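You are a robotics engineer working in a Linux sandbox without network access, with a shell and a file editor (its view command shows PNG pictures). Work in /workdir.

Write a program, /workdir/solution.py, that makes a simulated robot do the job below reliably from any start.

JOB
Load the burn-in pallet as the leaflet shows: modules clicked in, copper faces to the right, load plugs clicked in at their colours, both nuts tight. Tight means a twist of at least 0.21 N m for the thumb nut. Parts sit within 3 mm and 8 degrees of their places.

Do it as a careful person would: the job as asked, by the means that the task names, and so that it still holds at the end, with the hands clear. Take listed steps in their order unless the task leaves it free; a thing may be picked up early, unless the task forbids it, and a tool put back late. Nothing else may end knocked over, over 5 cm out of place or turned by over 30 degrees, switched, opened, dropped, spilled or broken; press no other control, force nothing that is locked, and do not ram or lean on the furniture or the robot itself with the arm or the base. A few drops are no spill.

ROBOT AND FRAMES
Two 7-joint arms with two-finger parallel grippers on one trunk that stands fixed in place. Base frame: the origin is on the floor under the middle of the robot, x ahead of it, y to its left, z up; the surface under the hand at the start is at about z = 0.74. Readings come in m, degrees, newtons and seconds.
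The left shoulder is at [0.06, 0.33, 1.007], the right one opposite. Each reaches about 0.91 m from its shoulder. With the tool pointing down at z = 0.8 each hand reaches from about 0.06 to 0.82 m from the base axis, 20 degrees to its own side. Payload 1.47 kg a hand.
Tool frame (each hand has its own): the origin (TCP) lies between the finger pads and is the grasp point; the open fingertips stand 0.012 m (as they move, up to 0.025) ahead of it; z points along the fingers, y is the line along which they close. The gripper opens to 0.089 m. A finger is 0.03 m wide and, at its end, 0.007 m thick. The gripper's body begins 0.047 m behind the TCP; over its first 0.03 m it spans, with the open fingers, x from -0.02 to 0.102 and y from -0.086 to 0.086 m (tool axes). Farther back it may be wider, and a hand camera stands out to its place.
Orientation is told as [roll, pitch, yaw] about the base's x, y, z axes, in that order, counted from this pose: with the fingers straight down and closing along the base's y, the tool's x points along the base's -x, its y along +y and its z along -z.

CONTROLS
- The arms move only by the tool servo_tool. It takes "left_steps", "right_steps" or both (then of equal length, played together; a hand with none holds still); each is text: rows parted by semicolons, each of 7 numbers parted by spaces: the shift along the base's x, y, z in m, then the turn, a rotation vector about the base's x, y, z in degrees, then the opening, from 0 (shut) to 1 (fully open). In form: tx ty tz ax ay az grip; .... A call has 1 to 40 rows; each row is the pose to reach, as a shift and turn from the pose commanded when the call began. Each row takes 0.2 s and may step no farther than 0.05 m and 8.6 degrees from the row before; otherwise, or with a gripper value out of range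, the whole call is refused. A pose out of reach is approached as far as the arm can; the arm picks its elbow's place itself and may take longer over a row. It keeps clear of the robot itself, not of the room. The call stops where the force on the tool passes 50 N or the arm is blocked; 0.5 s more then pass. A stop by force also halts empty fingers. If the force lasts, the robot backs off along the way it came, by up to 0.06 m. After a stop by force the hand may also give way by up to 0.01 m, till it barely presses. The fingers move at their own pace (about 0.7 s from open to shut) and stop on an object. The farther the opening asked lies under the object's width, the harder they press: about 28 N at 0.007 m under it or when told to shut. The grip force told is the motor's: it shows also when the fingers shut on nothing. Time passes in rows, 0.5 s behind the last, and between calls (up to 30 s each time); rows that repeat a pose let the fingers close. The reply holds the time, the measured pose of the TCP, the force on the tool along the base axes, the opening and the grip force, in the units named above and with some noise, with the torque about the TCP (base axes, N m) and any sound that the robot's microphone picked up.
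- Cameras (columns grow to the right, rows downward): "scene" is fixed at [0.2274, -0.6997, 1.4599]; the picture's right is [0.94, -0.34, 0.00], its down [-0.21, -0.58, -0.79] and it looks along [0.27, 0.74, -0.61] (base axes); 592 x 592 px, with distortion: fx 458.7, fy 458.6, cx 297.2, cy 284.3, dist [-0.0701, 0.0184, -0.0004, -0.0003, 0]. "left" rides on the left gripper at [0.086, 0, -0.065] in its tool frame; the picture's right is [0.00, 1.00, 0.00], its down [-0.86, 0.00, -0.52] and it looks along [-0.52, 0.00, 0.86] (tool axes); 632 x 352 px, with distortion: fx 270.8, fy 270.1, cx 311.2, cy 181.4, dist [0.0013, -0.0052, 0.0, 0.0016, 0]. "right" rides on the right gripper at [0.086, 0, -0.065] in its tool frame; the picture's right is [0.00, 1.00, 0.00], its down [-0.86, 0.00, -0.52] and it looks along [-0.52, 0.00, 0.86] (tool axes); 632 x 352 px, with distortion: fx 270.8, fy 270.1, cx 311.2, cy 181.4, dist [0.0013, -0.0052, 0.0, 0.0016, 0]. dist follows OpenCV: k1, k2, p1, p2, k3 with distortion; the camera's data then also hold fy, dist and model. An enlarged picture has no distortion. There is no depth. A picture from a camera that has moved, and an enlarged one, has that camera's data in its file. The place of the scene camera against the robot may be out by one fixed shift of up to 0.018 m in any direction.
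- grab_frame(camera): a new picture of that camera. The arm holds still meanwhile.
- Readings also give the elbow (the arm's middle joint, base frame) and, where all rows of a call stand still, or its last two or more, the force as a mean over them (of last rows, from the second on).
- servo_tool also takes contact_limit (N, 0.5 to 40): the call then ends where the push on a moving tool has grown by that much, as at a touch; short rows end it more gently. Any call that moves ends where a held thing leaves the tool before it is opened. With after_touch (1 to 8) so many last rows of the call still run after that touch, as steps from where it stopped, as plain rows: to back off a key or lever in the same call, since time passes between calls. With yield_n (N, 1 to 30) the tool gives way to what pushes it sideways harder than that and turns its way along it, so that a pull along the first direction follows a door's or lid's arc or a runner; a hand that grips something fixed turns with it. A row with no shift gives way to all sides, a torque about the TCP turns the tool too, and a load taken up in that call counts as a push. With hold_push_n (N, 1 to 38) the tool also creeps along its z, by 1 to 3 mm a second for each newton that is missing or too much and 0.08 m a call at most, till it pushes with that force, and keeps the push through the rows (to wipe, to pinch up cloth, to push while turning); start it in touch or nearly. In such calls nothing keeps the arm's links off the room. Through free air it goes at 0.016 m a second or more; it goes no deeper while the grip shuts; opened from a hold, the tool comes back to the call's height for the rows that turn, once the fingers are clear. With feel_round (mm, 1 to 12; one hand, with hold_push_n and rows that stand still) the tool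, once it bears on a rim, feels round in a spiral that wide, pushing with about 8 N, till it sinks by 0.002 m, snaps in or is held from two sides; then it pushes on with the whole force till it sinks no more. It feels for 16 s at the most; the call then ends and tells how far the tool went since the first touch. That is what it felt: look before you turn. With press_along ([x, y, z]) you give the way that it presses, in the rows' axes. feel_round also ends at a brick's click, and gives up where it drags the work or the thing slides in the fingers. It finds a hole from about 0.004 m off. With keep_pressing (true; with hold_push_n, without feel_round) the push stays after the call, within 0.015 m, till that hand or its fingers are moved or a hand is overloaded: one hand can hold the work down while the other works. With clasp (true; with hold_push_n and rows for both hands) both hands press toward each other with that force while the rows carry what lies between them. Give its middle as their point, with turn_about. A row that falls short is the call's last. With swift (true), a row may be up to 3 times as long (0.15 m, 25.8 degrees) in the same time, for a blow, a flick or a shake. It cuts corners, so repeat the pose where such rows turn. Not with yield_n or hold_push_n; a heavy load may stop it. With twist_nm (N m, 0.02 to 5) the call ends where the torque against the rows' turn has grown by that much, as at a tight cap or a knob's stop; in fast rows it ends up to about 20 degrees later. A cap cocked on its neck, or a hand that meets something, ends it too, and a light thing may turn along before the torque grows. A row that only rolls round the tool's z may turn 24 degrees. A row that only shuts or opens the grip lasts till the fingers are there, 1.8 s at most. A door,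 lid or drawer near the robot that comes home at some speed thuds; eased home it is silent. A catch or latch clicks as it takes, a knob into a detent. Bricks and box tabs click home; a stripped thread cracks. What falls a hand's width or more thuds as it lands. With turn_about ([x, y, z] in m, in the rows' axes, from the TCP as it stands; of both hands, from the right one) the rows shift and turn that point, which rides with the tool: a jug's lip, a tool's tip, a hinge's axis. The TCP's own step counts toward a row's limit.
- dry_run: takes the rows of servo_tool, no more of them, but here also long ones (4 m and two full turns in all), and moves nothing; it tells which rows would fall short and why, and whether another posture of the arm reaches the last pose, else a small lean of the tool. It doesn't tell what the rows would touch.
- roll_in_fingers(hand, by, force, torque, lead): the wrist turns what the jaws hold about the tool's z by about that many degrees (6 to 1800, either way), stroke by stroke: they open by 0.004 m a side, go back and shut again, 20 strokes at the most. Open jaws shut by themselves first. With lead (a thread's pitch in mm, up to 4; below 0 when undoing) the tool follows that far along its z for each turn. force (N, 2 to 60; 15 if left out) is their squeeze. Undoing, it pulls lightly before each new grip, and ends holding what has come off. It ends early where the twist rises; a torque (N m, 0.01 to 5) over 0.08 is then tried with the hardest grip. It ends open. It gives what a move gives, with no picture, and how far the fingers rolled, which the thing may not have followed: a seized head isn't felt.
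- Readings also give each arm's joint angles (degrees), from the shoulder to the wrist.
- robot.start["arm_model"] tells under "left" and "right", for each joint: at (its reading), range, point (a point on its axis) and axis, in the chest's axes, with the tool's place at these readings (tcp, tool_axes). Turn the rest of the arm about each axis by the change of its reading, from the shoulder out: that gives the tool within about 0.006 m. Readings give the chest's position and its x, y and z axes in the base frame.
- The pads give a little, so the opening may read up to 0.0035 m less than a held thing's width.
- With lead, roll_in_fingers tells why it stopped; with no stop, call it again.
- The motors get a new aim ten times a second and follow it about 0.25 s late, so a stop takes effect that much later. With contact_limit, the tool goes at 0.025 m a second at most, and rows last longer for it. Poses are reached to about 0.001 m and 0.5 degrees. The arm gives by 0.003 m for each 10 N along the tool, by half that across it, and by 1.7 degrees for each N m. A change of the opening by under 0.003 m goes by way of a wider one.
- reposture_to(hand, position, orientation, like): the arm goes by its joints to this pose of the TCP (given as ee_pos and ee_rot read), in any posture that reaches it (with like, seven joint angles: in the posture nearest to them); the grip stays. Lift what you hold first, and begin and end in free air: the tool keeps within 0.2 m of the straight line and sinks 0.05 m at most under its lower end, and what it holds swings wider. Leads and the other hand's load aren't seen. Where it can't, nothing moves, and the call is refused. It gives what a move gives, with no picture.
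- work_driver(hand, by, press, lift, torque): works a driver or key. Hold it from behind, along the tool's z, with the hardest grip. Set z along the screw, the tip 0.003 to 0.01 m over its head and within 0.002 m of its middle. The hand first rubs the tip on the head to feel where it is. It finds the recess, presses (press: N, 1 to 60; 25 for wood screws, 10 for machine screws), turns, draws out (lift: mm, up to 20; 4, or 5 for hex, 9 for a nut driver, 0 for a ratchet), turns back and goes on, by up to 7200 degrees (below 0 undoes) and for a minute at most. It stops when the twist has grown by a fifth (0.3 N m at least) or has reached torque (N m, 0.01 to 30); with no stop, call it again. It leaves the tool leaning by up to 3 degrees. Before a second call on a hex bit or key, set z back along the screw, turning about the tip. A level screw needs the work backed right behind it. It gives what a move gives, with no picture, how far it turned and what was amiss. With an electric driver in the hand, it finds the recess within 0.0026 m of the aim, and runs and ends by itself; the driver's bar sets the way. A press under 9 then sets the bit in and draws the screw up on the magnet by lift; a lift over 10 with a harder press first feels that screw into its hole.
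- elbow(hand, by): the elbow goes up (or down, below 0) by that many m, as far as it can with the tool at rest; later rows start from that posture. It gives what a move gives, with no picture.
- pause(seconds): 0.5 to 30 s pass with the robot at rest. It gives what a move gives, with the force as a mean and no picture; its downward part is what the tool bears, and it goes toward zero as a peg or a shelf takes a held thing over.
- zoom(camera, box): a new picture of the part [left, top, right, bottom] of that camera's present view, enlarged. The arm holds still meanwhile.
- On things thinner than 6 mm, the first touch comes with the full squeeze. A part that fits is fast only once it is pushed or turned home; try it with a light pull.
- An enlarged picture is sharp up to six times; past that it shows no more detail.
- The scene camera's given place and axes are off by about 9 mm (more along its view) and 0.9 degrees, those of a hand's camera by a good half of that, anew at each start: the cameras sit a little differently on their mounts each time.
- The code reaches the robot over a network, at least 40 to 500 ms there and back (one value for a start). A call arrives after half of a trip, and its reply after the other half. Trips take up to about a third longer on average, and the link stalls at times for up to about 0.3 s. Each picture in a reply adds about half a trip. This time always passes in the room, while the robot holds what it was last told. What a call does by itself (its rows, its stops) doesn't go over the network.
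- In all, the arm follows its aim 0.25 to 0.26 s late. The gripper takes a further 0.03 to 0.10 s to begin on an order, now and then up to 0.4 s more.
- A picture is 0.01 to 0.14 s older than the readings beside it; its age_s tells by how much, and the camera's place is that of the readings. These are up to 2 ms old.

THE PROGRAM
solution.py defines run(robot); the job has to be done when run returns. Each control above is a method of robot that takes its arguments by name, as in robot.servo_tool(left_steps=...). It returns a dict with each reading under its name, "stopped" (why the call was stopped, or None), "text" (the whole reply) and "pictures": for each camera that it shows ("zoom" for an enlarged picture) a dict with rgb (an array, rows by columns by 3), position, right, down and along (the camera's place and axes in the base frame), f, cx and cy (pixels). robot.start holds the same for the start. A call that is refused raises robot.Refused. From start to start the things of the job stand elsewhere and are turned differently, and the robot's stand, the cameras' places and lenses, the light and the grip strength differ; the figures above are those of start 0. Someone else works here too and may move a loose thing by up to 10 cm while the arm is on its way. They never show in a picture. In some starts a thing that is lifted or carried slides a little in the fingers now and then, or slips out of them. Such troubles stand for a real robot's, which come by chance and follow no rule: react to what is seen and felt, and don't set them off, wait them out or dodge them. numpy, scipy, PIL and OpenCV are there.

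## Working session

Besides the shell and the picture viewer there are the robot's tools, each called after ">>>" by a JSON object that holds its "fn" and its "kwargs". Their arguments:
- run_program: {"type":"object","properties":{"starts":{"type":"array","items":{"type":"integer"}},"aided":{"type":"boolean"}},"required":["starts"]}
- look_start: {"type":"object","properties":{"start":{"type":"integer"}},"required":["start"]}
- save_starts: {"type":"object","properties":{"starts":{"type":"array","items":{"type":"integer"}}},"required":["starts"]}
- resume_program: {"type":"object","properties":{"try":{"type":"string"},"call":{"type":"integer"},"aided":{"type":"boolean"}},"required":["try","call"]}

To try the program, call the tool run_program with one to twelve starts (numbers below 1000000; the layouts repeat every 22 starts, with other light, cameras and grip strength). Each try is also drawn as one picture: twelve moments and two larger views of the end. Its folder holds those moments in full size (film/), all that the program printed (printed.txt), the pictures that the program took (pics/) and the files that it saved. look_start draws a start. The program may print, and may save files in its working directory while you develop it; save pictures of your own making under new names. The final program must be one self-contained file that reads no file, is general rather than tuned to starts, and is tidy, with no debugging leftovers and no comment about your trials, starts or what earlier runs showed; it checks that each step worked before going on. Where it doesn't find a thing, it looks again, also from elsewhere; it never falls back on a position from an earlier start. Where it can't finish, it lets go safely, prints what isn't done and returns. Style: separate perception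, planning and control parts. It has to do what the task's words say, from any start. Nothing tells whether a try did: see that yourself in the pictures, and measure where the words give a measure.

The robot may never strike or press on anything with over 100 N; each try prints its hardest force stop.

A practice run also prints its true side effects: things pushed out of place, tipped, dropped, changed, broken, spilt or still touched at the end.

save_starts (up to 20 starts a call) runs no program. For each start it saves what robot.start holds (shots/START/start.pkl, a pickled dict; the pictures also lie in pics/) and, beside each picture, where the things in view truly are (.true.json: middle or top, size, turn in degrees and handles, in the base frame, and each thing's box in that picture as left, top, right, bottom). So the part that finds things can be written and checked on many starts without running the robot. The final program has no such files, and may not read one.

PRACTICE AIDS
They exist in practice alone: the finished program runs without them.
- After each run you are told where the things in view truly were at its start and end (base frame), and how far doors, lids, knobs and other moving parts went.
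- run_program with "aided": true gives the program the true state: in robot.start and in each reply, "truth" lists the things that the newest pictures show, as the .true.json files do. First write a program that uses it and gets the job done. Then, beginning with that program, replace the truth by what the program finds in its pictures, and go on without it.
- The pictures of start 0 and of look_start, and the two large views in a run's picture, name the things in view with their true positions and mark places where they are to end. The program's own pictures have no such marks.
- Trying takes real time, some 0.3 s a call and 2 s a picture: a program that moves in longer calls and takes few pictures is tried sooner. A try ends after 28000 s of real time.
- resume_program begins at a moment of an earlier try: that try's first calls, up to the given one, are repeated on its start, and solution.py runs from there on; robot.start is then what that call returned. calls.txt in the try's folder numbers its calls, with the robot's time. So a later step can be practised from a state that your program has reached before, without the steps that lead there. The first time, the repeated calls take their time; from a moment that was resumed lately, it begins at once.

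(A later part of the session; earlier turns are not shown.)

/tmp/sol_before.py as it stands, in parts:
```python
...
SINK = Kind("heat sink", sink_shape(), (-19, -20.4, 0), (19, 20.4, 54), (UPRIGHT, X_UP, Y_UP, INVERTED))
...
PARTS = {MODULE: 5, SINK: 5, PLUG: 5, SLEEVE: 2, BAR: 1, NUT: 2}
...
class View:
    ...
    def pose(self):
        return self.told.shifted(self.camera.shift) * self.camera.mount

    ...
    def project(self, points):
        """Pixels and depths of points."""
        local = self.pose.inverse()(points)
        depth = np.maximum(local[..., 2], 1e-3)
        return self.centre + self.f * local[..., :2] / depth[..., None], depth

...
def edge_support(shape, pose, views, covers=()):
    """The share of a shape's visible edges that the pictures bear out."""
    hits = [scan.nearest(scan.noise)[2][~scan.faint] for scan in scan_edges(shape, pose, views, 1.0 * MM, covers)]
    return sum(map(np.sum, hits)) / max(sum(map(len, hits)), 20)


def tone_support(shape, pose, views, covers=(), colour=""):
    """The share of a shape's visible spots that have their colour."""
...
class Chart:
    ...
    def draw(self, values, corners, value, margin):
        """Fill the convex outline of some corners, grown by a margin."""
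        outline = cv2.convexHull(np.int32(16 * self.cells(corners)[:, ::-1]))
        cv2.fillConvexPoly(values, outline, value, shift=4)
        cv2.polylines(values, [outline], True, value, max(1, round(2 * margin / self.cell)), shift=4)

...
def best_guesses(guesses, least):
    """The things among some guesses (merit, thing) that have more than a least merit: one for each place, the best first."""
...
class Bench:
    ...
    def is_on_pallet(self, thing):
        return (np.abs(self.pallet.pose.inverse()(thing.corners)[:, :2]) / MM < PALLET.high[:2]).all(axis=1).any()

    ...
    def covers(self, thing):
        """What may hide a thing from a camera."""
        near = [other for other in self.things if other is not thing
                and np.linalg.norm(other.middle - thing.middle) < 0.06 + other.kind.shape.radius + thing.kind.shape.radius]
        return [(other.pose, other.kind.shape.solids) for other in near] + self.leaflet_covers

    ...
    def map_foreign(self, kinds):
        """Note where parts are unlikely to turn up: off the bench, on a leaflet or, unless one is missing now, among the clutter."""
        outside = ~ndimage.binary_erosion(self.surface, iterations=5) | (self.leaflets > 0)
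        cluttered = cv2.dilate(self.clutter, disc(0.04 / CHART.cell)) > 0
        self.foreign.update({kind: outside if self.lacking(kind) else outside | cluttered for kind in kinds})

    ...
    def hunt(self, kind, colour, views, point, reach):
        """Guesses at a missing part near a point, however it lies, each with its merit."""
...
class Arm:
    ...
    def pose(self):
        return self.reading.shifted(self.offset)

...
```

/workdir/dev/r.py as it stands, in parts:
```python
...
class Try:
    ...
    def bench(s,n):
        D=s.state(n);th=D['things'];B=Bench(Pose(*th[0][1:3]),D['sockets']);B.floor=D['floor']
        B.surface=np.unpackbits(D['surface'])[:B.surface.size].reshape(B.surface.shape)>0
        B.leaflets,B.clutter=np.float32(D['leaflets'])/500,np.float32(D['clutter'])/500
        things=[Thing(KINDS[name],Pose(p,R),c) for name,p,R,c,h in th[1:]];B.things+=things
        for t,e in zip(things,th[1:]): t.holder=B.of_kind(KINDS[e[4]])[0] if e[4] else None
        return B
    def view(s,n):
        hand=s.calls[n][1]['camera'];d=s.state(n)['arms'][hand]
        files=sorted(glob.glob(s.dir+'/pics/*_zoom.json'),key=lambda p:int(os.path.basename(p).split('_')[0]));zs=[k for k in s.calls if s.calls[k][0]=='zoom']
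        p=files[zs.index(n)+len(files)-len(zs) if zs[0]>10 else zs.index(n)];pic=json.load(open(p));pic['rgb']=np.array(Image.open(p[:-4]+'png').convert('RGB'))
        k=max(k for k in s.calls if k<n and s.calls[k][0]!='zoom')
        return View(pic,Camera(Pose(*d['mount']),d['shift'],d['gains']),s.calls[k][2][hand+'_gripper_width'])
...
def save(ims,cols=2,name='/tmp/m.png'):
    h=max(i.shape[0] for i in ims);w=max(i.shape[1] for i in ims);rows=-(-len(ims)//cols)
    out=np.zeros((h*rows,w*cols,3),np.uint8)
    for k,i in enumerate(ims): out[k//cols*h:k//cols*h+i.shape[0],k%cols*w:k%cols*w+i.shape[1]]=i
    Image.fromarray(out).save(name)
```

```bash
cd /workdir && cat src/20_shapes.py src/21_things.py; cat src/32_fit.py
```

```text
# =============================================================================
# Models: how things look, and the room they take
# =============================================================================

BRIGHTER, DARKER = 1, -1


class Shape:
    """What a thing looks like: solid boxes, points along its edges, and spots of known colour.

    Sizes are given in mm and kept in m. Each edge point has a tangent, a direction across the
    edge, the normals of the two faces that meet there, a rounding radius, and a contrast: whether
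    it gets brighter or darker across the edge, or 0 if that depends on the light. Faint edges help
    a fit where they show, and are not missed where they don't. The spots of a thing that mirrors
    may show the bench instead of their own colour.
    """

    def __init__(self, spacing, mirrors=False):
        self.spacing, self.mirrors, self.creases = spacing, mirrors, True
        self.edges, self.solids, self.spots, self.tones = [], [], [], []

    def _add(self, points, tangents, across, face_a, face_b, contrast, radius=0.0, faint=False):
        n = len(points)
        vectors = [np.broadcast_to(v, (n, 3)) for v in (np.asarray(points) * MM, tangents, across, face_a, face_b)]
        self.edges.append(np.hstack(vectors + [np.tile((contrast, radius * MM, faint), (n, 1))]))

    def line(self, a, b, across, face_a, face_b=None, contrast=0, radius=0.0):
        a, b = np.array(a, float), np.array(b, float)
        n = max(1, round(np.linalg.norm(b - a) / self.spacing))
        points = a + np.outer((np.arange(n) + 0.5) / n, b - a)
        self._add(points, unit(b - a), across, face_a, face_a if face_b is None else face_b, contrast, radius)

    def trace(self, points, tangents, across, face):
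        self._add(points, tangents, across, face, face, 0)

    def rectangle(self, centre, half_x, half_y, contrast=0):
        """The outline of a patch that faces up."""
        u, v = half_x * X_AXIS, half_y * Y_AXIS
        for out, along in ((u, v), (-u, v), (v, u), (-v, u)):
            self.line(centre + out - along, centre + out + along, unit(out), Z_AXIS, contrast=contrast)

    def circle(self, centre, radius, face=Z_AXIS, contrast=0, faint=False):
        """A level disc or hole."""
        out = ring(max(8, int(2 * np.pi * radius / self.spacing)))
        self._add(centre + radius * out, np.cross(face, out), out, face, face, contrast, faint=faint)

    def rim(self, z, radius, face, undercut=0.0):
        """The edge of an upright cylinder's end. With an undercut it does not count when seen steeply from the other end."""
        out = ring(int(2 * np.pi * radius / self.spacing))
        self._add(z * Z_AXIS + radius * out, np.cross(face, out), out, face, unit(out + undercut * face), 0)

    def rod(self, x, y, low, high, radius, contrast=0):
        """The two outlines of an upright cylinder's side."""
        for side in (1, -1):
            self.line((x, y, low), (x, y, high), np.zeros(3), np.zeros(3), contrast=contrast, radius=side * radius)

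    def solid(self, a, b):
        self.solids.append((np.minimum(a, b) * MM + 0.15 * MM, np.maximum(a, b) * MM - 0.15 * MM))

    def round_solid(self, radius, low, high):
        for x, y, _ in ring(16)[1:4] * radius:
            self.solid((-x, -y, low), (x, y, high))

    def box(self, low, high, radius, creases=True):
        """A solid box with rounded edges; without creases they show only as outlines."""
        self.creases = creases
        self.solid(np.add(low, 0.6 * radius), np.subtract(high, 0.6 * radius))
        ends = np.array([np.add(low, radius), np.subtract(high, radius)], float)
        for (i, j), side_i, side_j in itertools.product(((0, 1), (1, 2), (2, 0)), (0, 1), (0, 1)):
            face_i, face_j = np.eye(3)[i] * (2 * side_i - 1), np.eye(3)[j] * (2 * side_j - 1)
            a, b = ends.copy()
            a[i] = b[i] = ends[side_i, i]
            a[j] = b[j] = ends[side_j, j]
            self.line(a, b, unit(face_i + face_j), face_i, face_j, radius=radius)

    def paint(self, tone, faces, points):
        points = np.array(list(points), float)
        self.spots.append(np.hstack([points * MM, np.broadcast_to(faces, points.shape)]))
        self.tones += [tone] * len(points)

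    def finish(self):
        self.edges, self.spots = np.vstack(self.edges), np.vstack(self.spots or [np.zeros((0, 6))])
        self.solids, self.tones = np.array(self.solids), np.array(self.tones)
        self.radius = np.linalg.norm(self.edges[:, :3], axis=1).max(initial=0.0)
        return self

    def edges_from(self, eye):
        """The edge points that an eye (in the shape's frame) sees: points, tangents, across, contrast, faint."""
        points, tangents, across, face_a, face_b = np.split(self.edges[:, :15], 5, axis=1)
        contrast, radius, faint = self.edges[:, 15:].T
        sight = unit(eye - points)
        a, b = dot(sight, face_a), dot(sight, face_b)
        is_rod, is_crease = ~face_a.any(axis=1), (np.minimum(a, b) > 0) & (dot(face_a, face_b) < 0.5) & (contrast == 0)
        outline = unit(np.cross(tangents, sight))
        outline *= np.sign(np.where(is_rod, radius, dot(outline, across)))[:, None]
        across = np.where(((radius != 0) & ~is_crease)[:, None], outline, across)
        points = points + np.abs(radius)[:, None] * across
        keep = (is_rod | (np.maximum(a, b) > 0.15)) & (np.abs(dot(sight, tangents)) < 0.96)
        keep &= ~is_crease | (self.creases & (np.minimum(a, b) > 0.15))
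        keep[keep] = ~hidden_by_boxes(points[keep], eye, self.solids)
        return points[keep], tangents[keep], across[keep], contrast[keep], (is_crease | (faint > 0))[keep]

    def spots_from(self, eye):
        """The coloured spots that an eye sees well, and their tones."""
        points, faces = np.split(self.spots, 2, axis=1)
        keep = (dot(unit(eye - points), faces) > 0.25) & ~hidden_by_boxes(points, eye, self.solids)
        return points[keep], self.tones[keep]
SIDES = (-1, 1)
COLOURS = ("blue", "red", "orange", "yellow", "white")
SLOT_X, STUD_X, ROW_Y, SOCKET_Y, LABEL_Y = (-104, -52, 0, 52, 104), (-150, 150), 25, -58, -76
BOARD_TOP, STUD_TOP, PIN_X = 14, 106, (-9.5, 9.5)
RACK_Y, RACK_TOP = (-76, -38, 0, 38, 76), 21
MODULE_CLIP = np.array([(8.6, 33, 42), (8.6, 37, 42), (8.6, 41, 42), (8.4, 42.8, 42), (6.5, 42.8, 42), (4.5, 42.8, 42)]) * MM
grid = itertools.product


def pallet_shape():
    shape = Shape(3.0)
    shape.solid((-170, -85, 0), (170, 85, BOARD_TOP))
    shape.rectangle((0, 0, BOARD_TOP), 168.8, 83.9)
    shape.paint("green", Z_AXIS, grid((-135, 135), (-60, -30, 0, 60), [BOARD_TOP]))
    for x, y in grid((-160, 160), (-75, 75)):
        shape.circle((x, y, 14.9), 2.8, contrast=DARKER)
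    for x in STUD_X:
        shape.rod(x, ROW_Y, 24, 84, 3.85)
        shape.circle((x, ROW_Y, STUD_TOP), 3.0)
    for x in SLOT_X:
        shape.solid((x - 18, SOCKET_Y - 10, BOARD_TOP), (x + 18, SOCKET_Y + 10, 29.7))
        shape.rectangle((x, SOCKET_Y, 29.7), 18.0, 10.0)
        shape.rectangle((x, LABEL_Y, BOARD_TOP), 18.15, 6.15)
        for pin in PIN_X:
            shape.circle((x + pin, SOCKET_Y, 29.7), 2.15, contrast=BRIGHTER)
        for side in SIDES:
            floor, end = x + side * 13.6, ROW_Y + side * 48.9
            shape.line((floor, ROW_Y - 20, 17.5), (floor, ROW_Y + 20, 17.5), side * X_AXIS, Z_AXIS, contrast=DARKER)
            shape.line((x - 12, end, 33.7), (x + 12, end, 33.7), side * Y_AXIS, Z_AXIS, contrast=DARKER)
            shape.solid((x - 13.9, end, BOARD_TOP), (x + 13.9, end - side * 3, 33.7))
            for out in SIDES:
                wall, start = x + out * 13.9, ROW_Y + side * 21
                shape.line((wall, start, 33.7), (wall, end, 33.7), out * X_AXIS, Z_AXIS, contrast=DARKER)
                shape.solid((wall, start, BOARD_TOP), (wall - out * 3, end, 33.7))
    return shape.finish()


def rack_shape():
    shape = Shape(3.0)
    shape.solid((-20, -92, 0), (20, 92, RACK_TOP))
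    shape.rectangle((0, 0, RACK_TOP), 20, 92, DARKER)
    shape.paint("plug", Z_AXIS, grid((-17, 17), (-88, -57, -19, 19, 57, 88), [RACK_TOP]))
    for x, y in grid(PIN_X, RACK_Y):
        shape.circle((x, y, RACK_TOP), 3.0, contrast=BRIGHTER, faint=True)
    return shape.finish()


def module_shape():
    shape = Shape(2.5)
    shape.box((-10, -45, 0), (10, 45, 42), radius=1.0, creases=False)
    shape.line((-7.6, -41, 42), (-7.6, 41, 42), -X_AXIS, Z_AXIS, contrast=DARKER)
    shape.line((7.6, -41, 42), (7.6, 30, 42), X_AXIS, Z_AXIS, contrast=DARKER)
    shape.line((-7.6, -41.2, 42), (7.6, -41.2, 42), -Y_AXIS, Z_AXIS, contrast=DARKER)
    shape.line((-7.6, 41.2, 42), (3, 41.2, 42), Y_AXIS, Z_AXIS, contrast=DARKER)
    shape.line((10, -44, 36), (10, 30, 36), Z_AXIS, X_AXIS)
    shape.line((10, 31, 8), (10, 31, 35), Y_AXIS, X_AXIS, contrast=BRIGHTER)
    shape.line((10, 32, 7), (10, 44, 7), -Z_AXIS, X_AXIS, contrast=DARKER)
    shape.line((10, 41.5, 12), (10, 41.5, 38), Y_AXIS, X_AXIS, contrast=BRIGHTER)
    shape.paint("grey", Z_AXIS, grid((-5.5, 5.5), (-37, 6, 12), [42]))
    shape.paint("copper", X_AXIS, grid([10], (-30, -15, 0, 15), (14, 28)))
    shape.paint("black", -X_AXIS, grid([-10], (-34, -30, 30, 34), (14, 28)))
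    shape.paint("black", -Z_AXIS, grid((-5.5, 3), (-37, 0, 37), [0]))
    for side in SIDES:
        shape.paint("black", side * Y_AXIS, grid([-2], [side * 45], (14, 28)))
    return shape.finish()


def sink_shape():
    shape = Shape(2.5)
    shape.solid((-13, -20, 34), (13, 20, 38))
    for side in SIDES:
        shape.solid((side * 10.8, -20, 0), (side * 13, 20, 38))
        shape.line((-10.8, side * 20.4, 34), (10.8, side * 20.4, 34), -Z_AXIS, side * Y_AXIS)
        for end in SIDES:
            x, y, inner, face = side * 19, end * 20.4, side * 10.8, end * Y_AXIS
            shape.line((x, y, 0), (x, y, 54), side * X_AXIS, face, side * X_AXIS)
            shape.line((inner, y, 3), (inner, y, 34), -side * X_AXIS, face)
            shape.line((inner, y, 0), (x, y, 0), -Z_AXIS, face, -Z_AXIS)
            shape.paint("metal", face, grid([side * 15], [y], (8, 26, 44)))
            shape.paint("metal", side * X_AXIS, grid([x], [end * 9.75], (8, 26, 44)))
            shape.paint("metal", Z_AXIS, [(side * 10, end * 9.75, 54)])
            shape.paint("metal", -Z_AXIS, [(side * 12, end * 9.75, 0)])
        shape.line((side * 10.8, -20, 0), (side * 10.8, 20, 0), -side * X_AXIS, -Z_AXIS)
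    for y in 6.5 * np.arange(-3, 4):
        shape.solid((-19, y - 0.9, 38), (19, y + 0.9, 54))
        for side in SIDES:
            x, flank = side * 19, y + side * 0.9
            shape.solid((side * 13, y - 0.9, 0), (x, y + 0.9, 38))
            shape.line((-19, flank, 54), (19, flank, 54), side * Y_AXIS, Z_AXIS, side * Y_AXIS, DARKER)
            shape.line((x, y - 0.9, 54), (x, y + 0.9, 54), side * X_AXIS, Z_AXIS)
    return shape.finish()


def plug_shape():
    shape = Shape(2.0)
    shape.box((-16, -8, 0), (16, 8, 28), radius=1.5)
    shape.paint("plug", Z_AXIS, grid((-10, -3, 3, 10), (-3, 3), [28]))
    for side in SIDES:
        shape.paint("plug", side * Y_AXIS, grid((-11, -4, 4, 11), [side * 8], (4, 9)))
        shape.paint("plug", side * X_AXIS, grid([side * 16], [0], (8, 20)))
    for x in PIN_X:
        shape.rod(x, 0, -12, 0, 1.8)
        shape.solid((x - 1.2, -1.2, -13), (x + 1.2, 1.2, 0))
        shape.line((x - 0.5, 0, -14), (x + 0.5, 0, -14), -Z_AXIS, Y_AXIS, -Y_AXIS)
    return shape.finish()


def sleeve_shape():
    shape = Shape(2.0)
    shape.rod(0, 0, 1, 65, 11.0, BRIGHTER)
    shape.round_solid(10.9, 0, 66)
    for z, face in ((0, -Z_AXIS), (66, Z_AXIS)):
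        shape.rim(z, 11.0, face)
        shape.circle((0, 0, z), 4.8, face, BRIGHTER, faint=True)
        shape.paint("black", face, ring(8) * 8 + (0, 0, z))
    for z in (12, 33, 54):
        shape.paint("black", ring(8), ring(8) * 11 + (0, 0, z))
    return shape.finish()


def nut_shape():
    shape = Shape(2.0, mirrors=True)
    for radius, low, high in ((8.5, 0, 7), (14.9, 7, 18)):
        shape.rod(0, 0, low + 0.5, high - 0.5, radius)
        shape.round_solid(radius - 0.4, low, high)
        shape.rim(low, radius - 0.2, -Z_AXIS, undercut=0.55)
    shape.rim(18, 14.6, Z_AXIS)
    shape.circle((0, 0, 18), 4.3, contrast=BRIGHTER)
    shape.circle((0, 0, 0), 4.3, -Z_AXIS)
    shape.paint("metal", ring(12), ring(12) * 15 + (0, 0, 12.5))
    shape.paint("metal", -Z_AXIS, ring(6) * 12 + (0, 0, 7))
    shape.paint("metal", Z_AXIS, ring(6) * 9.5 + (0, 0, 18))
    return shape.finish()


def bar_shape():
    shape = Shape(4.0)
    shape.box((-165, -14, 0), (165, 14, 12), radius=0.5)
    for z, face in ((0, -Z_AXIS), (12, Z_AXIS)):
        shape.paint("blue", face, grid(np.linspace(-135, 135, 10), [0], [z]))
        for x in STUD_X:
            shape.circle((x, 0, z), 4.5, face)
    for side in SIDES:
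        shape.paint("blue", side * Y_AXIS, grid(np.linspace(-135, 135, 4), [side * 14], [6]))
    return shape.finish()


def fingertip(width):
    """How far the fingertips stand ahead of the TCP at an opening."""
    return 0.012 + np.sqrt(0.055 ** 2 - (width / 2 - 0.009) ** 2) - 0.04204


def finger_boxes(width):
    """Pads, ribs, pivots and links of both fingers in the tool frame."""
    pieces = [(15.5, 0, 7, -39, 0), (8, 7, 13.5, -40, -9), (14, 5, 19, -52, -38),
              (7, 12, 30, -60, -45), (7, 24, 42, -68, -52), (7, 36, 57, -77, -60)]
    boxes = np.array([((-x, inner, back), (x, outer, front)) for x, inner, outer, back, front in pieces]) * MM
    boxes += (0, width / 2, fingertip(width))
    return np.vstack([boxes, np.sort(boxes * (1, -1, 1), axis=1)])
# =============================================================================
# Perception: fitting shapes to edges
# =============================================================================

EDGE_STEP = 0.5
GAMMA = 1.8


def slack(shift, degrees, axes=np.eye(3)):
    """How far a pose may be off along and about three axes, as six twists."""
    return np.diag(np.hstack([shift, np.radians(degrees)])) @ np.kron(np.eye(2), axes.T)


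class EdgeScan:
    """The edges that a picture shows on short lines across the edges of a shape.

    Each row belongs to one visible point of the shape: where on its line edges peak (offsets, m) and
    how clearly (weights), and how the point moves along the line with a twist of shape or camera.
    """

    def __init__(self, shape, pose, view, reach, covers):
        camera = view.pose
        points, tangents, across, contrast, faint = shape.edges_from(pose.inverse()(camera.p))
        seen = view.sees(pose(points), covers)
        self.count = seen.sum()
        if not self.count:
            return
        points, self.faint = pose(points[seen]), faint[seen]
        normals = unit(np.cross(tangents[seen] @ pose.R.T, points - camera.p))
        normals *= np.where(dot(normals, across[seen] @ pose.R.T) < 0, -1.0, 1.0)[:, None]
        self.motion = np.hstack([normals, np.cross(points - pose.p, normals),
                                 -normals @ camera.R, -np.cross(points - camera.p, normals) @ camera.R])
        pixels, depth = view.project(points)
        in_picture = normals @ camera.R[:, :2]
        self.pixel = depth / view.f * np.linalg.norm(in_picture, axis=1)
        self.noise = np.hypot(0.6 * self.pixel, 0.4 * MM)
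        self.reach = np.maximum(reach, 1.6 * self.pixel)
        self._find_peaks(view, pixels, unit(in_picture), contrast[seen, None])

    def _find_peaks(self, view, pixels, normals, contrast):
        half = int(np.median(self.reach / self.pixel) / EDGE_STEP) + 6
        steps = EDGE_STEP * np.arange(-half, half + 1)
        lines, sideways = pixels[:, None] + steps[:, None] * normals[:, None], normals[:, None, ::-1] * (-1, 1)
        profile = sum(np.float32(view.sample(view.rgb, lines + k * sideways)) for k in (-1, 0, 1)) / 3
        slopes = ndimage.gaussian_filter1d([profile ** GAMMA, profile], 0.8 / EDGE_STEP, axis=2, order=1) / EDGE_STEP
        light, clearness = np.where(contrast != 0, np.maximum(contrast * slopes.mean(axis=3), 0), np.sqrt(dot(slopes, slopes) / 3))
        before, here, after, clearness = light[:, :-2], light[:, 1:-1], light[:, 2:], clearness[:, 1:-1]
        between = np.clip(0.5 * (before - after) / np.minimum(before - 2 * here + after, -1e-6), -1, 1)
        self.offsets = (steps[1:-1] + EDGE_STEP * between) * self.pixel[:, None]
        self.weights = ((here > before) & (here >= after)) * clearness ** 2 / (clearness ** 2 + WEAK_EDGE ** 2)

    def nearest(self, spread):
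        """For each point the offset and weight of the clearest edge, allowing for its distance."""
        merit = self.weights * np.exp(-0.5 * (self.offsets / spread[:, None]) ** 2)
        best = (np.arange(self.count), merit.argmax(axis=1))
        return self.offsets[best], self.weights[best], merit[best]

    def votes(self, twists):
        """How many points would lie on an edge after each twist of the shape."""
        spread = self.noise / self.pixel / EDGE_STEP
        field = ndimage.gaussian_filter1d(self.weights, np.median(spread), axis=1) * np.median(spread)
        steps = (self.motion[:, :6] / (self.pixel[:, None] * EDGE_STEP)) @ twists.T + field.shape[1] / 2
        return np.take_along_axis(field, np.clip(steps.astype(int), 0, field.shape[1] - 1), axis=1).sum(axis=0)


def scan_edges(shape, pose, views, reach, covers):
    return [scan for scan in (EdgeScan(shape, pose, view, reach, covers) for view in views) if scan.count]


def search_shape(shape, pose, views, freedom, covers=(), count=1):
    """Try every pose within a freedom of up to three ways, in steps of about 1 mm; returns the best few peaks."""
    ways = freedom[freedom.any(axis=1)]
    travel = np.linalg.norm(ways[:, :3], axis=1) + np.linalg.norm(ways[:, 3:], axis=1) * shape.radius
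    ticks = [np.linspace(-1, 1, 2 * min(int(t / MM), 10) + 3) for t in travel]
    shares = np.stack(np.meshgrid(*ticks, indexing="ij"), axis=-1).reshape(-1, len(ticks))
    scans = scan_edges(shape, pose, views, np.linalg.norm(travel), covers)
    votes = (1e-3 + sum(scan.votes(shares @ ways) for scan in scans)) * (1 - 0.02 * dot(shares, shares))
    highest = ndimage.maximum_filter(votes.reshape([len(tick) for tick in ticks]), 3).ravel()
    peaks = np.flatnonzero((votes == highest) & (votes > 0.8 * votes.max()))
    return [pose.nudged(shares[peak] @ ways) for peak in peaks[np.argsort(-votes[peaks])[:count]]]


def fit_shape(shape, pose, views, freedom, reaches=(2, 1.5, 1), covers=(), mount_freedom=None):
    """Move a shape until its edges lie on those of the pictures, looking less far (mm) at each pass.

    With a mount freedom, the mount of the views' camera is corrected as well.
    """
    twists = np.zeros((12, 12))
    twists[:6, :6], twists[6:, 6:] = freedom, 0 if mount_freedom is None else mount_freedom
    moved = np.zeros(12)
    for reach in np.array(reaches) * MM:
        scans = scan_edges(shape, pose, views, reach, covers)
        if not scans:
            break
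        error, weight, _ = np.hstack([scan.nearest(0.7 * scan.reach) for scan in scans])
        noise, scale = np.hstack([(scan.noise, 0.3 * scan.reach) for scan in scans])
        jacobian, step = np.vstack([scan.motion for scan in scans]) @ twists.T, np.zeros(12)
        for _ in range(6):
            weighted = jacobian.T * (weight / noise ** 2 / (1 + ((error - jacobian @ step) / scale) ** 2))
            step = np.linalg.solve(weighted @ jacobian + np.eye(12), weighted @ error - moved)
        moved += step
        pose = pose.nudged((step @ twists)[:6])
        if mount_freedom is not None:
            views[0].camera.mount = views[0].camera.mount * Pose().nudged((step @ twists)[6:])
    return pose


def edge_support(shape, pose, views, covers=()):
    """The share of a shape's visible edges that the pictures bear out."""
    hits = [scan.nearest(scan.noise)[2][~scan.faint] for scan in scan_edges(shape, pose, views, 1.0 * MM, covers)]
    return sum(map(np.sum, hits)) / max(sum(map(len, hits)), 20)


def tone_support(shape, pose, views, covers=(), colour=""):
    """The share of a shape's visible spots that have their colour."""
    good, total = 1.0, 1.0
    for view in views:
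        points, tones = shape.spots_from(pose.inverse()(view.pose.p))
        seen = view.sees(pose(points), covers)
        if seen.any():
            hsv, tones = view.colours_at(pose(points[seen])), tones[seen]
            own = np.any([(tones == tone) & has_tone(hsv, own_tone(tone, colour)) for tone in set(tones)], axis=0)
            good += (own | (shape.mirrors & has_tone(hsv, "bench"))).sum()
            total += seen.sum()
    return good / total
```

```bash
cd /workdir/dev && cat d.py; ls -t | head -40; grep -l "\.hunt(" *.py; cat ../src/22_kinds.py; cat ../src/34_detect.py
```

```text
"""Offline data access (development)."""
import sys,pickle,time; sys.path.insert(0,'/workdir/dev')
from load import load
load(globals())
from sheet import sheet
def data(n):
    S=pickle.load(open('/workdir/data/shots%d.pkl'%n,'rb'));T=pickle.load(open('/workdir/data/truth%d.pkl'%n,'rb'))
    cams={h:Camera() for h in('left','right')}
    return [View(s,cams[s['cam']],.0888) for s in S],T,cams
def draw(view,things,scale=1,covers=()):
    im=cv2.resize(view.rgb,None,fx=scale,fy=scale,interpolation=cv2.INTER_CUBIC)
    for shape,pose in things:
        P=pose(shape.edges_from(pose.inverse()(view.pose.p))[0]);P=P[view.sees(P,covers)]
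        for u,v in view.project(P)[0]: cv2.circle(im,(int(((u+.5)*scale-.5)*16),int(((v+.5)*scale-.5)*16)),10,(255,0,255),-1,cv2.LINE_AA,4)
    return im
def calibrated(n):
    V,T,cams=data(n);r,m=pickle.load(open('/workdir/data/cal.pkl','rb'))[n]
    for h in cams: cams[h].mount=Pose(*m[h])
    return V,T,cams,Pose(*r[0]).toward(Pose(*r[1]),.5)
def prepared(n):
    V,T,cams,P=calibrated(n);r,m=pickle.load(open('/workdir/data/cal.pkl','rb'))[n]
    for i,h in enumerate(cams): cams[h].shift=P.p-r[i][0]; balance_white(V[10*i:10*i+6])
    return V,T,cams,P
KINDS={k.name:k for k in (PALLET,RACK,*PARTS)}
def bench_of(n):
    D=pickle.load(open('/workdir/data/bench%d.pkl'%n,'rb'));th=D['things']
    B=Bench(Pose(*th[0][1:3]),D['sockets']);B.surface,B.leaflets,B.clutter=D['surface'],D['leaflets'],D['clutter']
    for name,p,R,c,h in th[1:]: B.things.append(Thing(KINDS[name],Pose(p,R),c,B.of_kind(RACK)[0] if h else None))
    return B
def crop(view,thing,size=44,scale=3,over=True,label=''):
    u,v=view.project(thing.middle)[0];im=draw(view,[(thing.kind.shape,thing.pose)] if over else [],scale)
    im=cv2.getRectSubPix(im,(2*size*scale,2*size*scale),(float(u*scale),float(v*scale)));cv2.putText(im,label,(3,14),0,.5,(255,255,0),1);return im
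def tilt_of(R): return np.degrees(np.arccos(np.clip(-R[2, 2], -1, 1)))
sheet2.py
harness.py
lasts.py
z2.py
z1.py
y4.py
ends.py
y3.py
w7.py
x1.py
y2.py
y1.py
__pycache__
d.py
x7.py
x6.py
x5.py
x4.py
x3.py
x2.py
w6.py
w5.py
w4.py
w3.py
w2.py
w1.py
v5.py
v4.py
v3.py
v2.py
v1.py
u8.py
u7.py
u6.py
u5.py
u4.py
pairs.py
u3.py
u2.py
u1.py
u8.py
w7.py
x1.py
x5.py
y2.py
HALF_TURN = turn(Z_AXIS, 180)
UPRIGHT, INVERTED = np.eye(3), turn(Y_AXIS, 180)
X_UP, X_DOWN, Y_UP, Y_DOWN = turn(Y_AXIS, -90), turn(Y_AXIS, 90), turn(X_AXIS, 90), turn(X_AXIS, -90)


@dataclass(eq=False)
class Kind:
    """A kind of thing: its looks, its box in mm, the ways it can lie (the usual one first), the turns
    about its middle that leave it as it is, and the likeness from which it counts as found."""
    name: str
    shape: Shape
    low: tuple
    high: tuple
    rests: tuple = (UPRIGHT,)
    twins: tuple = (UPRIGHT, HALF_TURN)
    is_round: bool = False
    sure: float = 0.5

    @cached_property
    def corners(self):
        if self.is_round:
            return np.vstack([ring(16) * self.high[0] + z * Z_AXIS for z in (self.low[2], self.high[2])]) * MM
        return corners_of(self.low, self.high) * MM

    @cached_property
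    def middle(self):
        return self.corners.mean(axis=0)

    @cached_property
    def pieces(self):
        """The corners of convex pieces that together hold the thing."""
        if self is not PALLET:
            return [self.corners]
        studs = [np.vstack([ring(8) * 4 + (x, ROW_Y, z) for z in (0, STUD_TOP)]) * MM for x in STUD_X]
        floors = [corners_of((x - 14, ROW_Y - 49, 0), (x + 14, ROW_Y + 49, 18)) * MM for x in SLOT_X]
        return studs + floors + [corners_of(*box) for box in self.shape.solids]

    def resting(self, rest, x, y, floor, yaw):
        """Its pose when it lies on a floor with its middle over a point."""
        R = turn(Z_AXIS, yaw) @ rest
        return Pose((x, y, floor) - (R @ self.middle) * (1, 1, 0) - (self.corners @ R[2]).min() * Z_AXIS, R)

    def laid_flat(self, pose, floor):
        """The pose of rest on a floor that a pose comes near to, or None."""
        x, y, z = pose(self.middle)
        for twin, rest in grid(self.twin_poses(pose), self.rests):
            if twin.R[2] @ rest[2] > 0.985:
                flat = self.resting(rest, x, y, floor, Pose(R=twin.R @ rest.T).yaw)
                return flat if abs(flat(self.middle)[2] - z) < 0.005 else None
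        return None

    def twin_poses(self, pose):
        """All the poses that look like this one."""
        spins = [turn(Z_AXIS, spin) for spin in range(0, 360, 15 if self.is_round else 360)]
        return [pose * Pose().turned(spin @ twin, self.middle) for twin in self.twins for spin in spins]


PALLET = Kind("pallet", pallet_shape(), (-170, -85, 0), (170, 85, BOARD_TOP), twins=(UPRIGHT,))
RACK = Kind("rack", rack_shape(), (-20, -92, 0), (20, 92, RACK_TOP))
MODULE = Kind("power module", module_shape(), (-10, -45, 0), (10, 45, 42),
              (UPRIGHT, X_UP, X_DOWN, INVERTED, Y_UP, Y_DOWN), twins=(UPRIGHT,))
SINK = Kind("heat sink", sink_shape(), (-19, -20.4, 0), (19, 20.4, 54), (UPRIGHT, X_UP, Y_UP, INVERTED))
PLUG = Kind("load plug", plug_shape(), (-16, -8, -14), (16, 8, 28), (Y_UP, X_UP, INVERTED))
SLEEVE = Kind("sleeve", sleeve_shape(), (-11, -11, 0), (11, 11, 66), (UPRIGHT, X_UP), (UPRIGHT, INVERTED), True, 0.68)
BAR = Kind("locking bar", bar_shape(), (-165, -14, 0), (165, 14, 12), (UPRIGHT, Y_UP), (UPRIGHT, HALF_TURN, INVERTED, INVERTED @ HALF_TURN))
NUT = Kind("thumb nut", nut_shape(), (-15, -15, 0), (15, 15, 18), (UPRIGHT, INVERTED, X_UP), (UPRIGHT,), True, 0.57)
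PARTS = {MODULE: 5, SINK: 5, PLUG: 5, SLEEVE: 2, BAR: 1, NUT: 2}


@dataclass(eq=False)
class Thing:
    """A thing on the bench. Its holder is the pallet or rack that it sits in."""
    kind: Kind
    pose: Pose
    colour: str = ""
    holder: "Thing" = None

    def __str__(self):
        return f"{self.colour} {self.kind.name}".strip()

    @property
    def middle(self):
        return self.pose(self.kind.middle)

    @property
    def corners(self):
        return self.pose(self.kind.corners)

    def overlaps(self, other):
        """Whether the core of one of two things reaches into the other's box."""
        for a, b in ((self, other), (other, self)):
            core = b.pose.inverse()(a.pose(a.kind.middle + np.linspace(0, 0.8, 5)[:, None, None]
                                           * (a.kind.corners - a.kind.middle))) / MM
            if ((core > b.kind.low) & (core < b.kind.high)).all(axis=-1).any():
                return True
        return False
# =============================================================================
# Perception: finding things
# =============================================================================

AREA = ((0.15, -0.75), (1.05, 0.85))


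class Chart:
    """A square grid over a piece of the bench; rows run along x, columns along y."""

    def __init__(self, low, high, cell):
        self.low, self.cell = np.array(low[:2], float), cell
        self.shape = tuple(np.int32(np.ceil((np.array(high[:2]) - self.low) / cell)))

    def cells(self, points):
        return (np.asarray(points)[..., :2] - self.low) / self.cell

    def places(self, cells):
        return self.low + np.asarray(cells) * self.cell

    def lookup(self, values, points):
        rows, columns = np.moveaxis(np.clip(np.int32(self.cells(points) + 0.5), 0, np.array(self.shape) - 1), -1, 0)
        return values[rows, columns]

    def points(self):
        return self.places(np.dstack(np.indices(self.shape)))

    def draw(self, values, corners, value, margin):
        """Fill the convex outline of some corners, grown by a margin."""
        outline = cv2.convexHull(np.int32(16 * self.cells(corners)[:, ::-1]))
        cv2.fillConvexPoly(values, outline, value, shift=4)
        cv2.polylines(values, [outline], True, value, max(1, round(2 * margin / self.cell)), shift=4)

    def flatten(self, view, image, height, border=cv2.BORDER_REPLICATE):
        """An image of a view, laid onto a level plane."""
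        inverse = view.pose.inverse()
        lens = np.array([(view.f, 0, view.centre[0]), (0, view.f, view.centre[1]), (0, 0, 1)])
        plane = np.column_stack([self.cell * inverse.R[:, 1], self.cell * inverse.R[:, 0], inverse((*self.low, height))])
        flags = cv2.INTER_LINEAR | cv2.WARP_INVERSE_MAP
        return cv2.warpPerspective(image, lens @ plane, self.shape[::-1], flags=flags, borderMode=border)

    def marked(self, view, mask, height):
        """The cells of a level plane that lie well inside a mask of a view."""
        return cv2.erode(self.flatten(view, np.uint8(mask), height, cv2.BORDER_CONSTANT), np.ones((3, 3))) > 0

    def fused_edges(self, views, height):
        """The direction across edges on a level plane, fused over views."""
        total, weight = np.zeros(self.shape, np.complex64), np.zeros(self.shape, np.float32)
        for view in views:
            seen = self.marked(view, view.clear, height)
            total += seen * edge_directions(self.flatten(view, view.smooth, height))
            weight += seen
        return total / (weight + 0.2)


class Matcher:
    """Slides patterns of weighted cells over a chart's values."""

    def __init__(self, values):
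        self.shape = values.shape
        self.spectrum = fft.fft2(np.complex64(values), [fft.next_fast_len(count + 40) for count in self.shape])

    def match(self, cells, weights):
        pattern = np.zeros_like(self.spectrum)
        np.add.at(pattern, tuple((np.int32(np.round(cells[:, :2])) % pattern.shape).T), weights)
        return fft.ifft2(self.spectrum * fft.fft2(pattern).conj()).real[:self.shape[0], :self.shape[1]]


def disc(radius):
    return cv2.getStructuringElement(cv2.MORPH_ELLIPSE, (2 * int(radius) + 1,) * 2)


def outline_from_above(kind):
    """A resting thing's pose about the middle of its top, and that top's edge points, directions and height."""
    pose = kind.resting(kind.rests[0], 0, 0, 0, 0)
    points, tangents, *_ = kind.shape.edges_from(pose.inverse()(100 * Z_AXIS))
    points, tangents = pose(points), tangents @ pose.R.T
    height = np.median(points[:, 2])
    level, near = (np.abs(points[:, 2] - height) < limit for limit in (0.002, 0.01))
    middle = (points[level].min(axis=0) + points[level].max(axis=0)) / 2 * (1, 1, 0)
    return pose.shifted(-middle), points[near] - middle, np.arctan2(tangents[near, 1], tangents[near, 0]), height


def candidates(kind, views, chart, floor, allowed, count):
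    """Places where the edges in the pictures match the top of a resting thing: its poses there, turned each way."""
    pose, points, directions, height = outline_from_above(kind)
    edges = Matcher(chart.fused_edges(views, floor + height))
    yaws = np.linspace(0, 180, min(int(kind.shape.radius / chart.cell) + 8, 60), endpoint=False)
    turns = (0, 90, 180, 270) if kind in (PLUG, SINK) else (0, 180)
    if kind.is_round:
        yaws = turns = [0.0]
    elif kind is PLUG:
        yaws = np.hstack([yaws, yaws + 180])
    best, best_yaw = np.zeros(chart.shape, np.float32), np.zeros(chart.shape)
    for yaw in yaws:
        across = -np.exp(2j * (directions + np.radians(yaw)))
        score = edges.match(points @ turn(Z_AXIS, yaw).T / chart.cell, across / len(across))
        best_yaw[score > best], best = yaw, np.maximum(score, best)
    best *= allowed
    peaks = np.argwhere((best == ndimage.maximum_filter(best, 9)) & (best > 0.12))
    peaks = peaks[np.argsort(-best[tuple(peaks.T)])[:count]]
    return [[flat_pose(*chart.places(cell), floor, best_yaw[tuple(cell)] + more) * pose for more in turns]
            for cell in peaks]


def views_of(point, views, count, covers=()):
    """The few views that show a point best."""
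    views = [view for view in views if view.sees(point[None], covers)[0]]
    return sorted(views, key=lambda view: np.linalg.norm(view.pose.p - point))[:count]


def level_slack(kind, pose, shift, degrees):
    """The freedom of a thing that may slide and turn on the bench."""
    is_upright_rod = kind.is_round and abs(pose.R[2, 2]) > 0.5
    return slack((shift, shift, 0), (0, 0, 0 if is_upright_rod else min(degrees, np.degrees(1.5 * shift / kind.shape.radius))))


def settle_on_edges(kind, pose, views, covers=(), shift=0.008, degrees=8.0):
    """The nearby pose, at the same height, that best fits the pictures; and how well it does."""
    freedom = level_slack(kind, pose, shift, degrees)
    fitted = fit_shape(kind.shape, search_shape(kind.shape, pose, views, freedom, covers)[0], views, freedom, covers=covers)
    return fitted, edge_support(kind.shape, fitted, views, covers) * tone_support(kind.shape, fitted, views, covers)


def refit(kind, pose, views, covers, shift, degrees):
    """The pose of a thing that probably has not moved, and how well it fits, allowing for shadows on it."""
    freedom, fits = level_slack(kind, pose, shift, degrees), []
    for start in (pose, *search_shape(kind.shape, pose, views, freedom, covers, count=3)):
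        fitted = fit_shape(kind.shape, start, views, freedom, covers=covers)
        edges = edge_support(kind.shape, fitted, views, covers)
        fits.append((edges - 0.06 * min(farthest_move(kind, pose, fitted) / 0.003, 1.0), edges, fitted))
    _, edges, fitted = max(fits, key=lambda fit: fit[0])
    return fitted, edges * (1 + tone_support(kind.shape, fitted, views, covers)) / 2


def farthest_move(kind, before, after):
    """How far the corner of a thing moves that moves most between two poses."""
    return np.linalg.norm(after(kind.corners) - before(kind.corners), axis=1).max()


def detect(kind, views, chart, floor, allowed, count, covers):
    """Likely poses of a kind of thing that lies as usual, each with how well it fits."""
    found = []
    for poses in candidates(kind, views, chart, floor, allowed, 25 * count):
        near = views_of(poses[0](kind.middle), views, 4, covers)
        poses = [pose for pose in poses if near and tone_support(kind.shape, pose, near, covers) > 0.4]
        if poses:
            found.append(max((settle_on_edges(kind, pose, near, covers) for pose in poses), key=lambda fit: fit[1]))
        if len(found) >= 2 * count + 3:
            break
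    return found


def guess_pallet(views, floor):
    """Where a rectangle of the pallet's size holds the most green: its pose, turned either way."""
    chart, height = Chart(*AREA, 0.004), floor + BOARD_TOP * MM
    green = sum(np.float32(chart.marked(view, has_tone(view.hsv, "green") & view.clear, height)) for view in views)
    seen = sum(np.float32(chart.marked(view, view.clear, height)) for view in views)
    share, guesses = Matcher(np.minimum(2 * green / np.maximum(seen, 1), 1)), []
    points = np.array(list(grid(range(-188, 189, 4), range(-104, 105, 4), [0])))
    weights = np.where((np.abs(points) < PALLET.high).all(axis=1), 1.0, -1.0)
    for yaw in range(0, 180, 2):
        score = share.match(points @ turn(Z_AXIS, yaw).T * MM / chart.cell, weights)
        guesses.append((score.max(), *chart.places(np.unravel_index(score.argmax(), score.shape)), yaw))
    _, x, y, yaw = max(guesses)
    return [flat_pose(x, y, floor, yaw + more) for more in (0, 180)]


def calibrate(guesses, close_views, other_views):
    """Correct a camera's mount on the pallet; returns the pallet's pose and how well it fits."""
    fits = []
    for guess in guesses:
        close_views[0].camera.mount = Pose()
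        pose = search_shape(PALLET.shape, guess, close_views[:1], slack((0.016, 0.016, 0), (0, 0, 3)))[0]
        for views, reaches in ((close_views, (12, 10, 8, 6, 6, 4, 4, 3, 2, 2)), (close_views + other_views, (2, 1.5, 1))):
            pose = fit_shape(PALLET.shape, pose, views, slack((0.02, 0.02, 0.005), (0, 0, 5)), reaches,
                             mount_freedom=slack((0.005,) * 3, (0.6,) * 3))
        fits.append((edge_support(PALLET.shape, pose, close_views), pose, close_views[0].camera.mount))
    support, pose, close_views[0].camera.mount = max(fits, key=lambda fit: fit[0])
    return pose, support


def read_labels(pallet, views):
    """The socket that belongs to each colour, from the labels on the pallet."""
    votes = []
    for x in SLOT_X:
        label = pallet(np.array(list(grid((x - 10, x, x + 10), [LABEL_Y - 2], [BOARD_TOP]))) * MM)
        seen = [(view, label[view.sees(label, [(pallet, PALLET.shape.solids)])]) for view in views]
        hsv = np.vstack([np.zeros((1, 3))] + [view.colours_at(spots) for view, spots in seen if len(spots)])
        votes.append([has_tone(hsv, colour).mean() for colour in COLOURS])
    return {COLOURS[colour]: SLOT_X[socket] for socket, colour in zip(*linear_sum_assignment(votes, maximize=True))}


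def right_way_round(kind, pose, views, covers):
    """A module's pose, turned by half if the white clip on its top shows at the opposite corner. Others stay as they are."""
    if kind is not MODULE:
        return pose
    corners = [pose(MODULE_CLIP * (side, side, 1)) for side in SIDES]
    views = [view for view in views if view.sees(np.vstack(corners), [(pose, kind.shape.solids), *covers]).all()]
    opposite, clip = (sum(view.colours_at(corner)[:, 2].sum() for view in views) for corner in corners)
    return pose * Pose(R=HALF_TURN) if opposite > 1.4 * clip else pose


def plug_colour(pose, views, covers):
    return max(COLOURS, key=lambda colour: tone_support(PLUG.shape, pose, views, covers, colour))
```

```bash
cd /workdir/dev && cat w7.py; echo ------; cat y2.py; echo -----; cat x1.py; cat > a1.py <<'E'
from r import *
T=Try('031_start9903')
zs=[k for k in T.calls if T.calls[k][0]=='zoom']
B=T.bench(179);B.things=[t for t in B.things if not(t.kind is SINK and B.is_on_pallet(t) and t.holder is None)]
B.map_foreign(PARTS)
V={n:T.view(n) for n in zs if 166<n<216}
print(list(V))
ns=[n for n in V if 187<n<198]
g=B.hunt(SINK,'',[V[n] for n in ns],np.array([.5583,.1674,.78]),.17)
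t=best_guesses(g,.3)[0];print(t.middle,t.pose.R[2]);pickle.dump((t.pose.p,t.pose.R),open('/tmp/true.pkl','wb'))
ims=[]
for n,v in V.items():
    c=B.covers(t)
    e=edge_support(SINK.shape,t.pose,[v],c);o=tone_support(SINK.shape,t.pose,[v],c)
    u,w=v.project(t.middle)[0];im=draw(v,[(SINK.shape,t.pose)],3,c);im=cv2.getRectSubPix(im,(380,380),(float(u*3),float(w*3)));cv2.putText(im,'%d e%.2f t%.2f'%(n,e,o),(3,14),0,.5,(255,255,0),1);ims.append(im)
save(ims,5)
E
OMP_NUM_THREADS=1 python3 -u a1.py
```

```text
from w3 import *
name=sys.argv[1];T=Try(name);B=bench_for(T,name)
now=B.clutter;B.clutter=T.bench(0).clutter;B.map_foreign(PARTS);B.clutter=now
seen=set()
for k,g in enumerate(groups(name)):
    key=(tuple(np.round(g[0][:2]/.03)),g[1])
    if key in seen: continue
    seen.add(key);V=views_for(T,B,g);p,reach=g[:2];r=B.hunt(NUT,'',V,p,reach)
    o=['%.2f%s %s'%(m,' TRUE' if np.linalg.norm(t.middle-TRUE[name])<.008 else '',(t.middle*1e3).round()) for t in best_guesses(r,.42) for m,u in r if u is t]
    if o: print(k,(p[:2]*1e3).round(),reach,len(V),' | '.join(o),flush=True)
------
from d import *
from r import save
n=4;V,T,cams,P=prepared(n);S=V[:6]+V[10:16];B=bench_of(n);B.map_foreign(PARTS)
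rack=B.of_kind(RACK)[0];print(rack.pose.p,rack.pose.yaw,B.floor)
p=np.array([.725,-.29,B.floor]);near=B.views_of(p,S)
r=B.hunt(PLUG,'orange',near,p,.1)
for t in best_guesses(r,.1)[:3]:
    print([m for m,u in r if u is t],t.middle,t.pose.R[2],B.likeness(t,near),CHART.lookup(B.foreign,t.middle))
reliefs=cv2.erode(B.relief(0.0,clutter=False),disc(3)),B.relief(0.004)
poses=Hunt(PLUG,'orange',near,*reliefs,B.floor).likely_poses(Chart(p-.1,p+.1,.004))
ts=[Thing(PLUG,fit_freely(PLUG,q,near,B.covers(Thing(PLUG,q))),'orange') for q in poses]
ts.sort(key=lambda t:-B.likeness(t,near))
for t in ts[:4]: print('%.2f'%B.likeness(t,near),t.middle,t.pose.R[2],t.overlaps(rack,.5))
save([crop(v,ts[0],50,3) for v in near]+[crop(v,ts[0],50,3,over=False) for v in near],4)
-----
"""Collect follow-up guesses (true and false) of the nut hunts."""
from w3 import *
TRUE.update({'022_start2':np.array([.532,.1556,.7536]),'022_start3':np.array([.497,-.023,.753])})
def state_of(T,n):
    B=T.bench(n);now=B.clutter;B.clutter=T.bench(0).clutter;B.map_foreign(PARTS);B.clutter=now;return B
if __name__=='__main__':
  for name in sys.argv[1:]:
    T=Try(name);out=[];seen=set()
    for k,g in enumerate(groups(name)):
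        p,reach,zs,prev=g
        if reach!=.04: continue
        true=np.linalg.norm(p-TRUE.get(name,9))<.02
        key=tuple(np.round(p[:2]/.03))
        if key in seen and not true: continue
        seen.add(key);B=state_of(T,zs[0]);V=views_for(T,B,g)
        r=B.hunt(NUT,'',V,p,reach)
        for t in best_guesses(r,.3)[:2]:
            c=B.covers(t);tr=np.linalg.norm(t.middle-TRUE.get(name,9))<.008
            m=[m for m,u in r if u is t][0]
            print(name,k,'TRUE ' if tr else 'false',(t.middle*1e3).round(),'m %.2f e %.2f t %.2f'%(m,edge_support(NUT.shape,t.pose,V,c),tone_support(NUT.shape,t.pose,V,c)),
                  ' '.join('%.2f/%.2f'%(edge_support(NUT.shape,t.pose,[v],c),tone_support(NUT.shape,t.pose,[v],c)) for v in V),flush=True)
            out.append((name,g,tr,t.pose.p,t.pose.R,m))
    pickle.dump(out,open('/tmp/nuts_%s.pkl'%name,'wb'))
[167, 170, 173, 175, 177, 179, 182, 188, 191, 197, 199, 202, 205, 212, 215]
[0.5596 0.1826 0.7799] [-0.0004  0.1347  0.9909]
```

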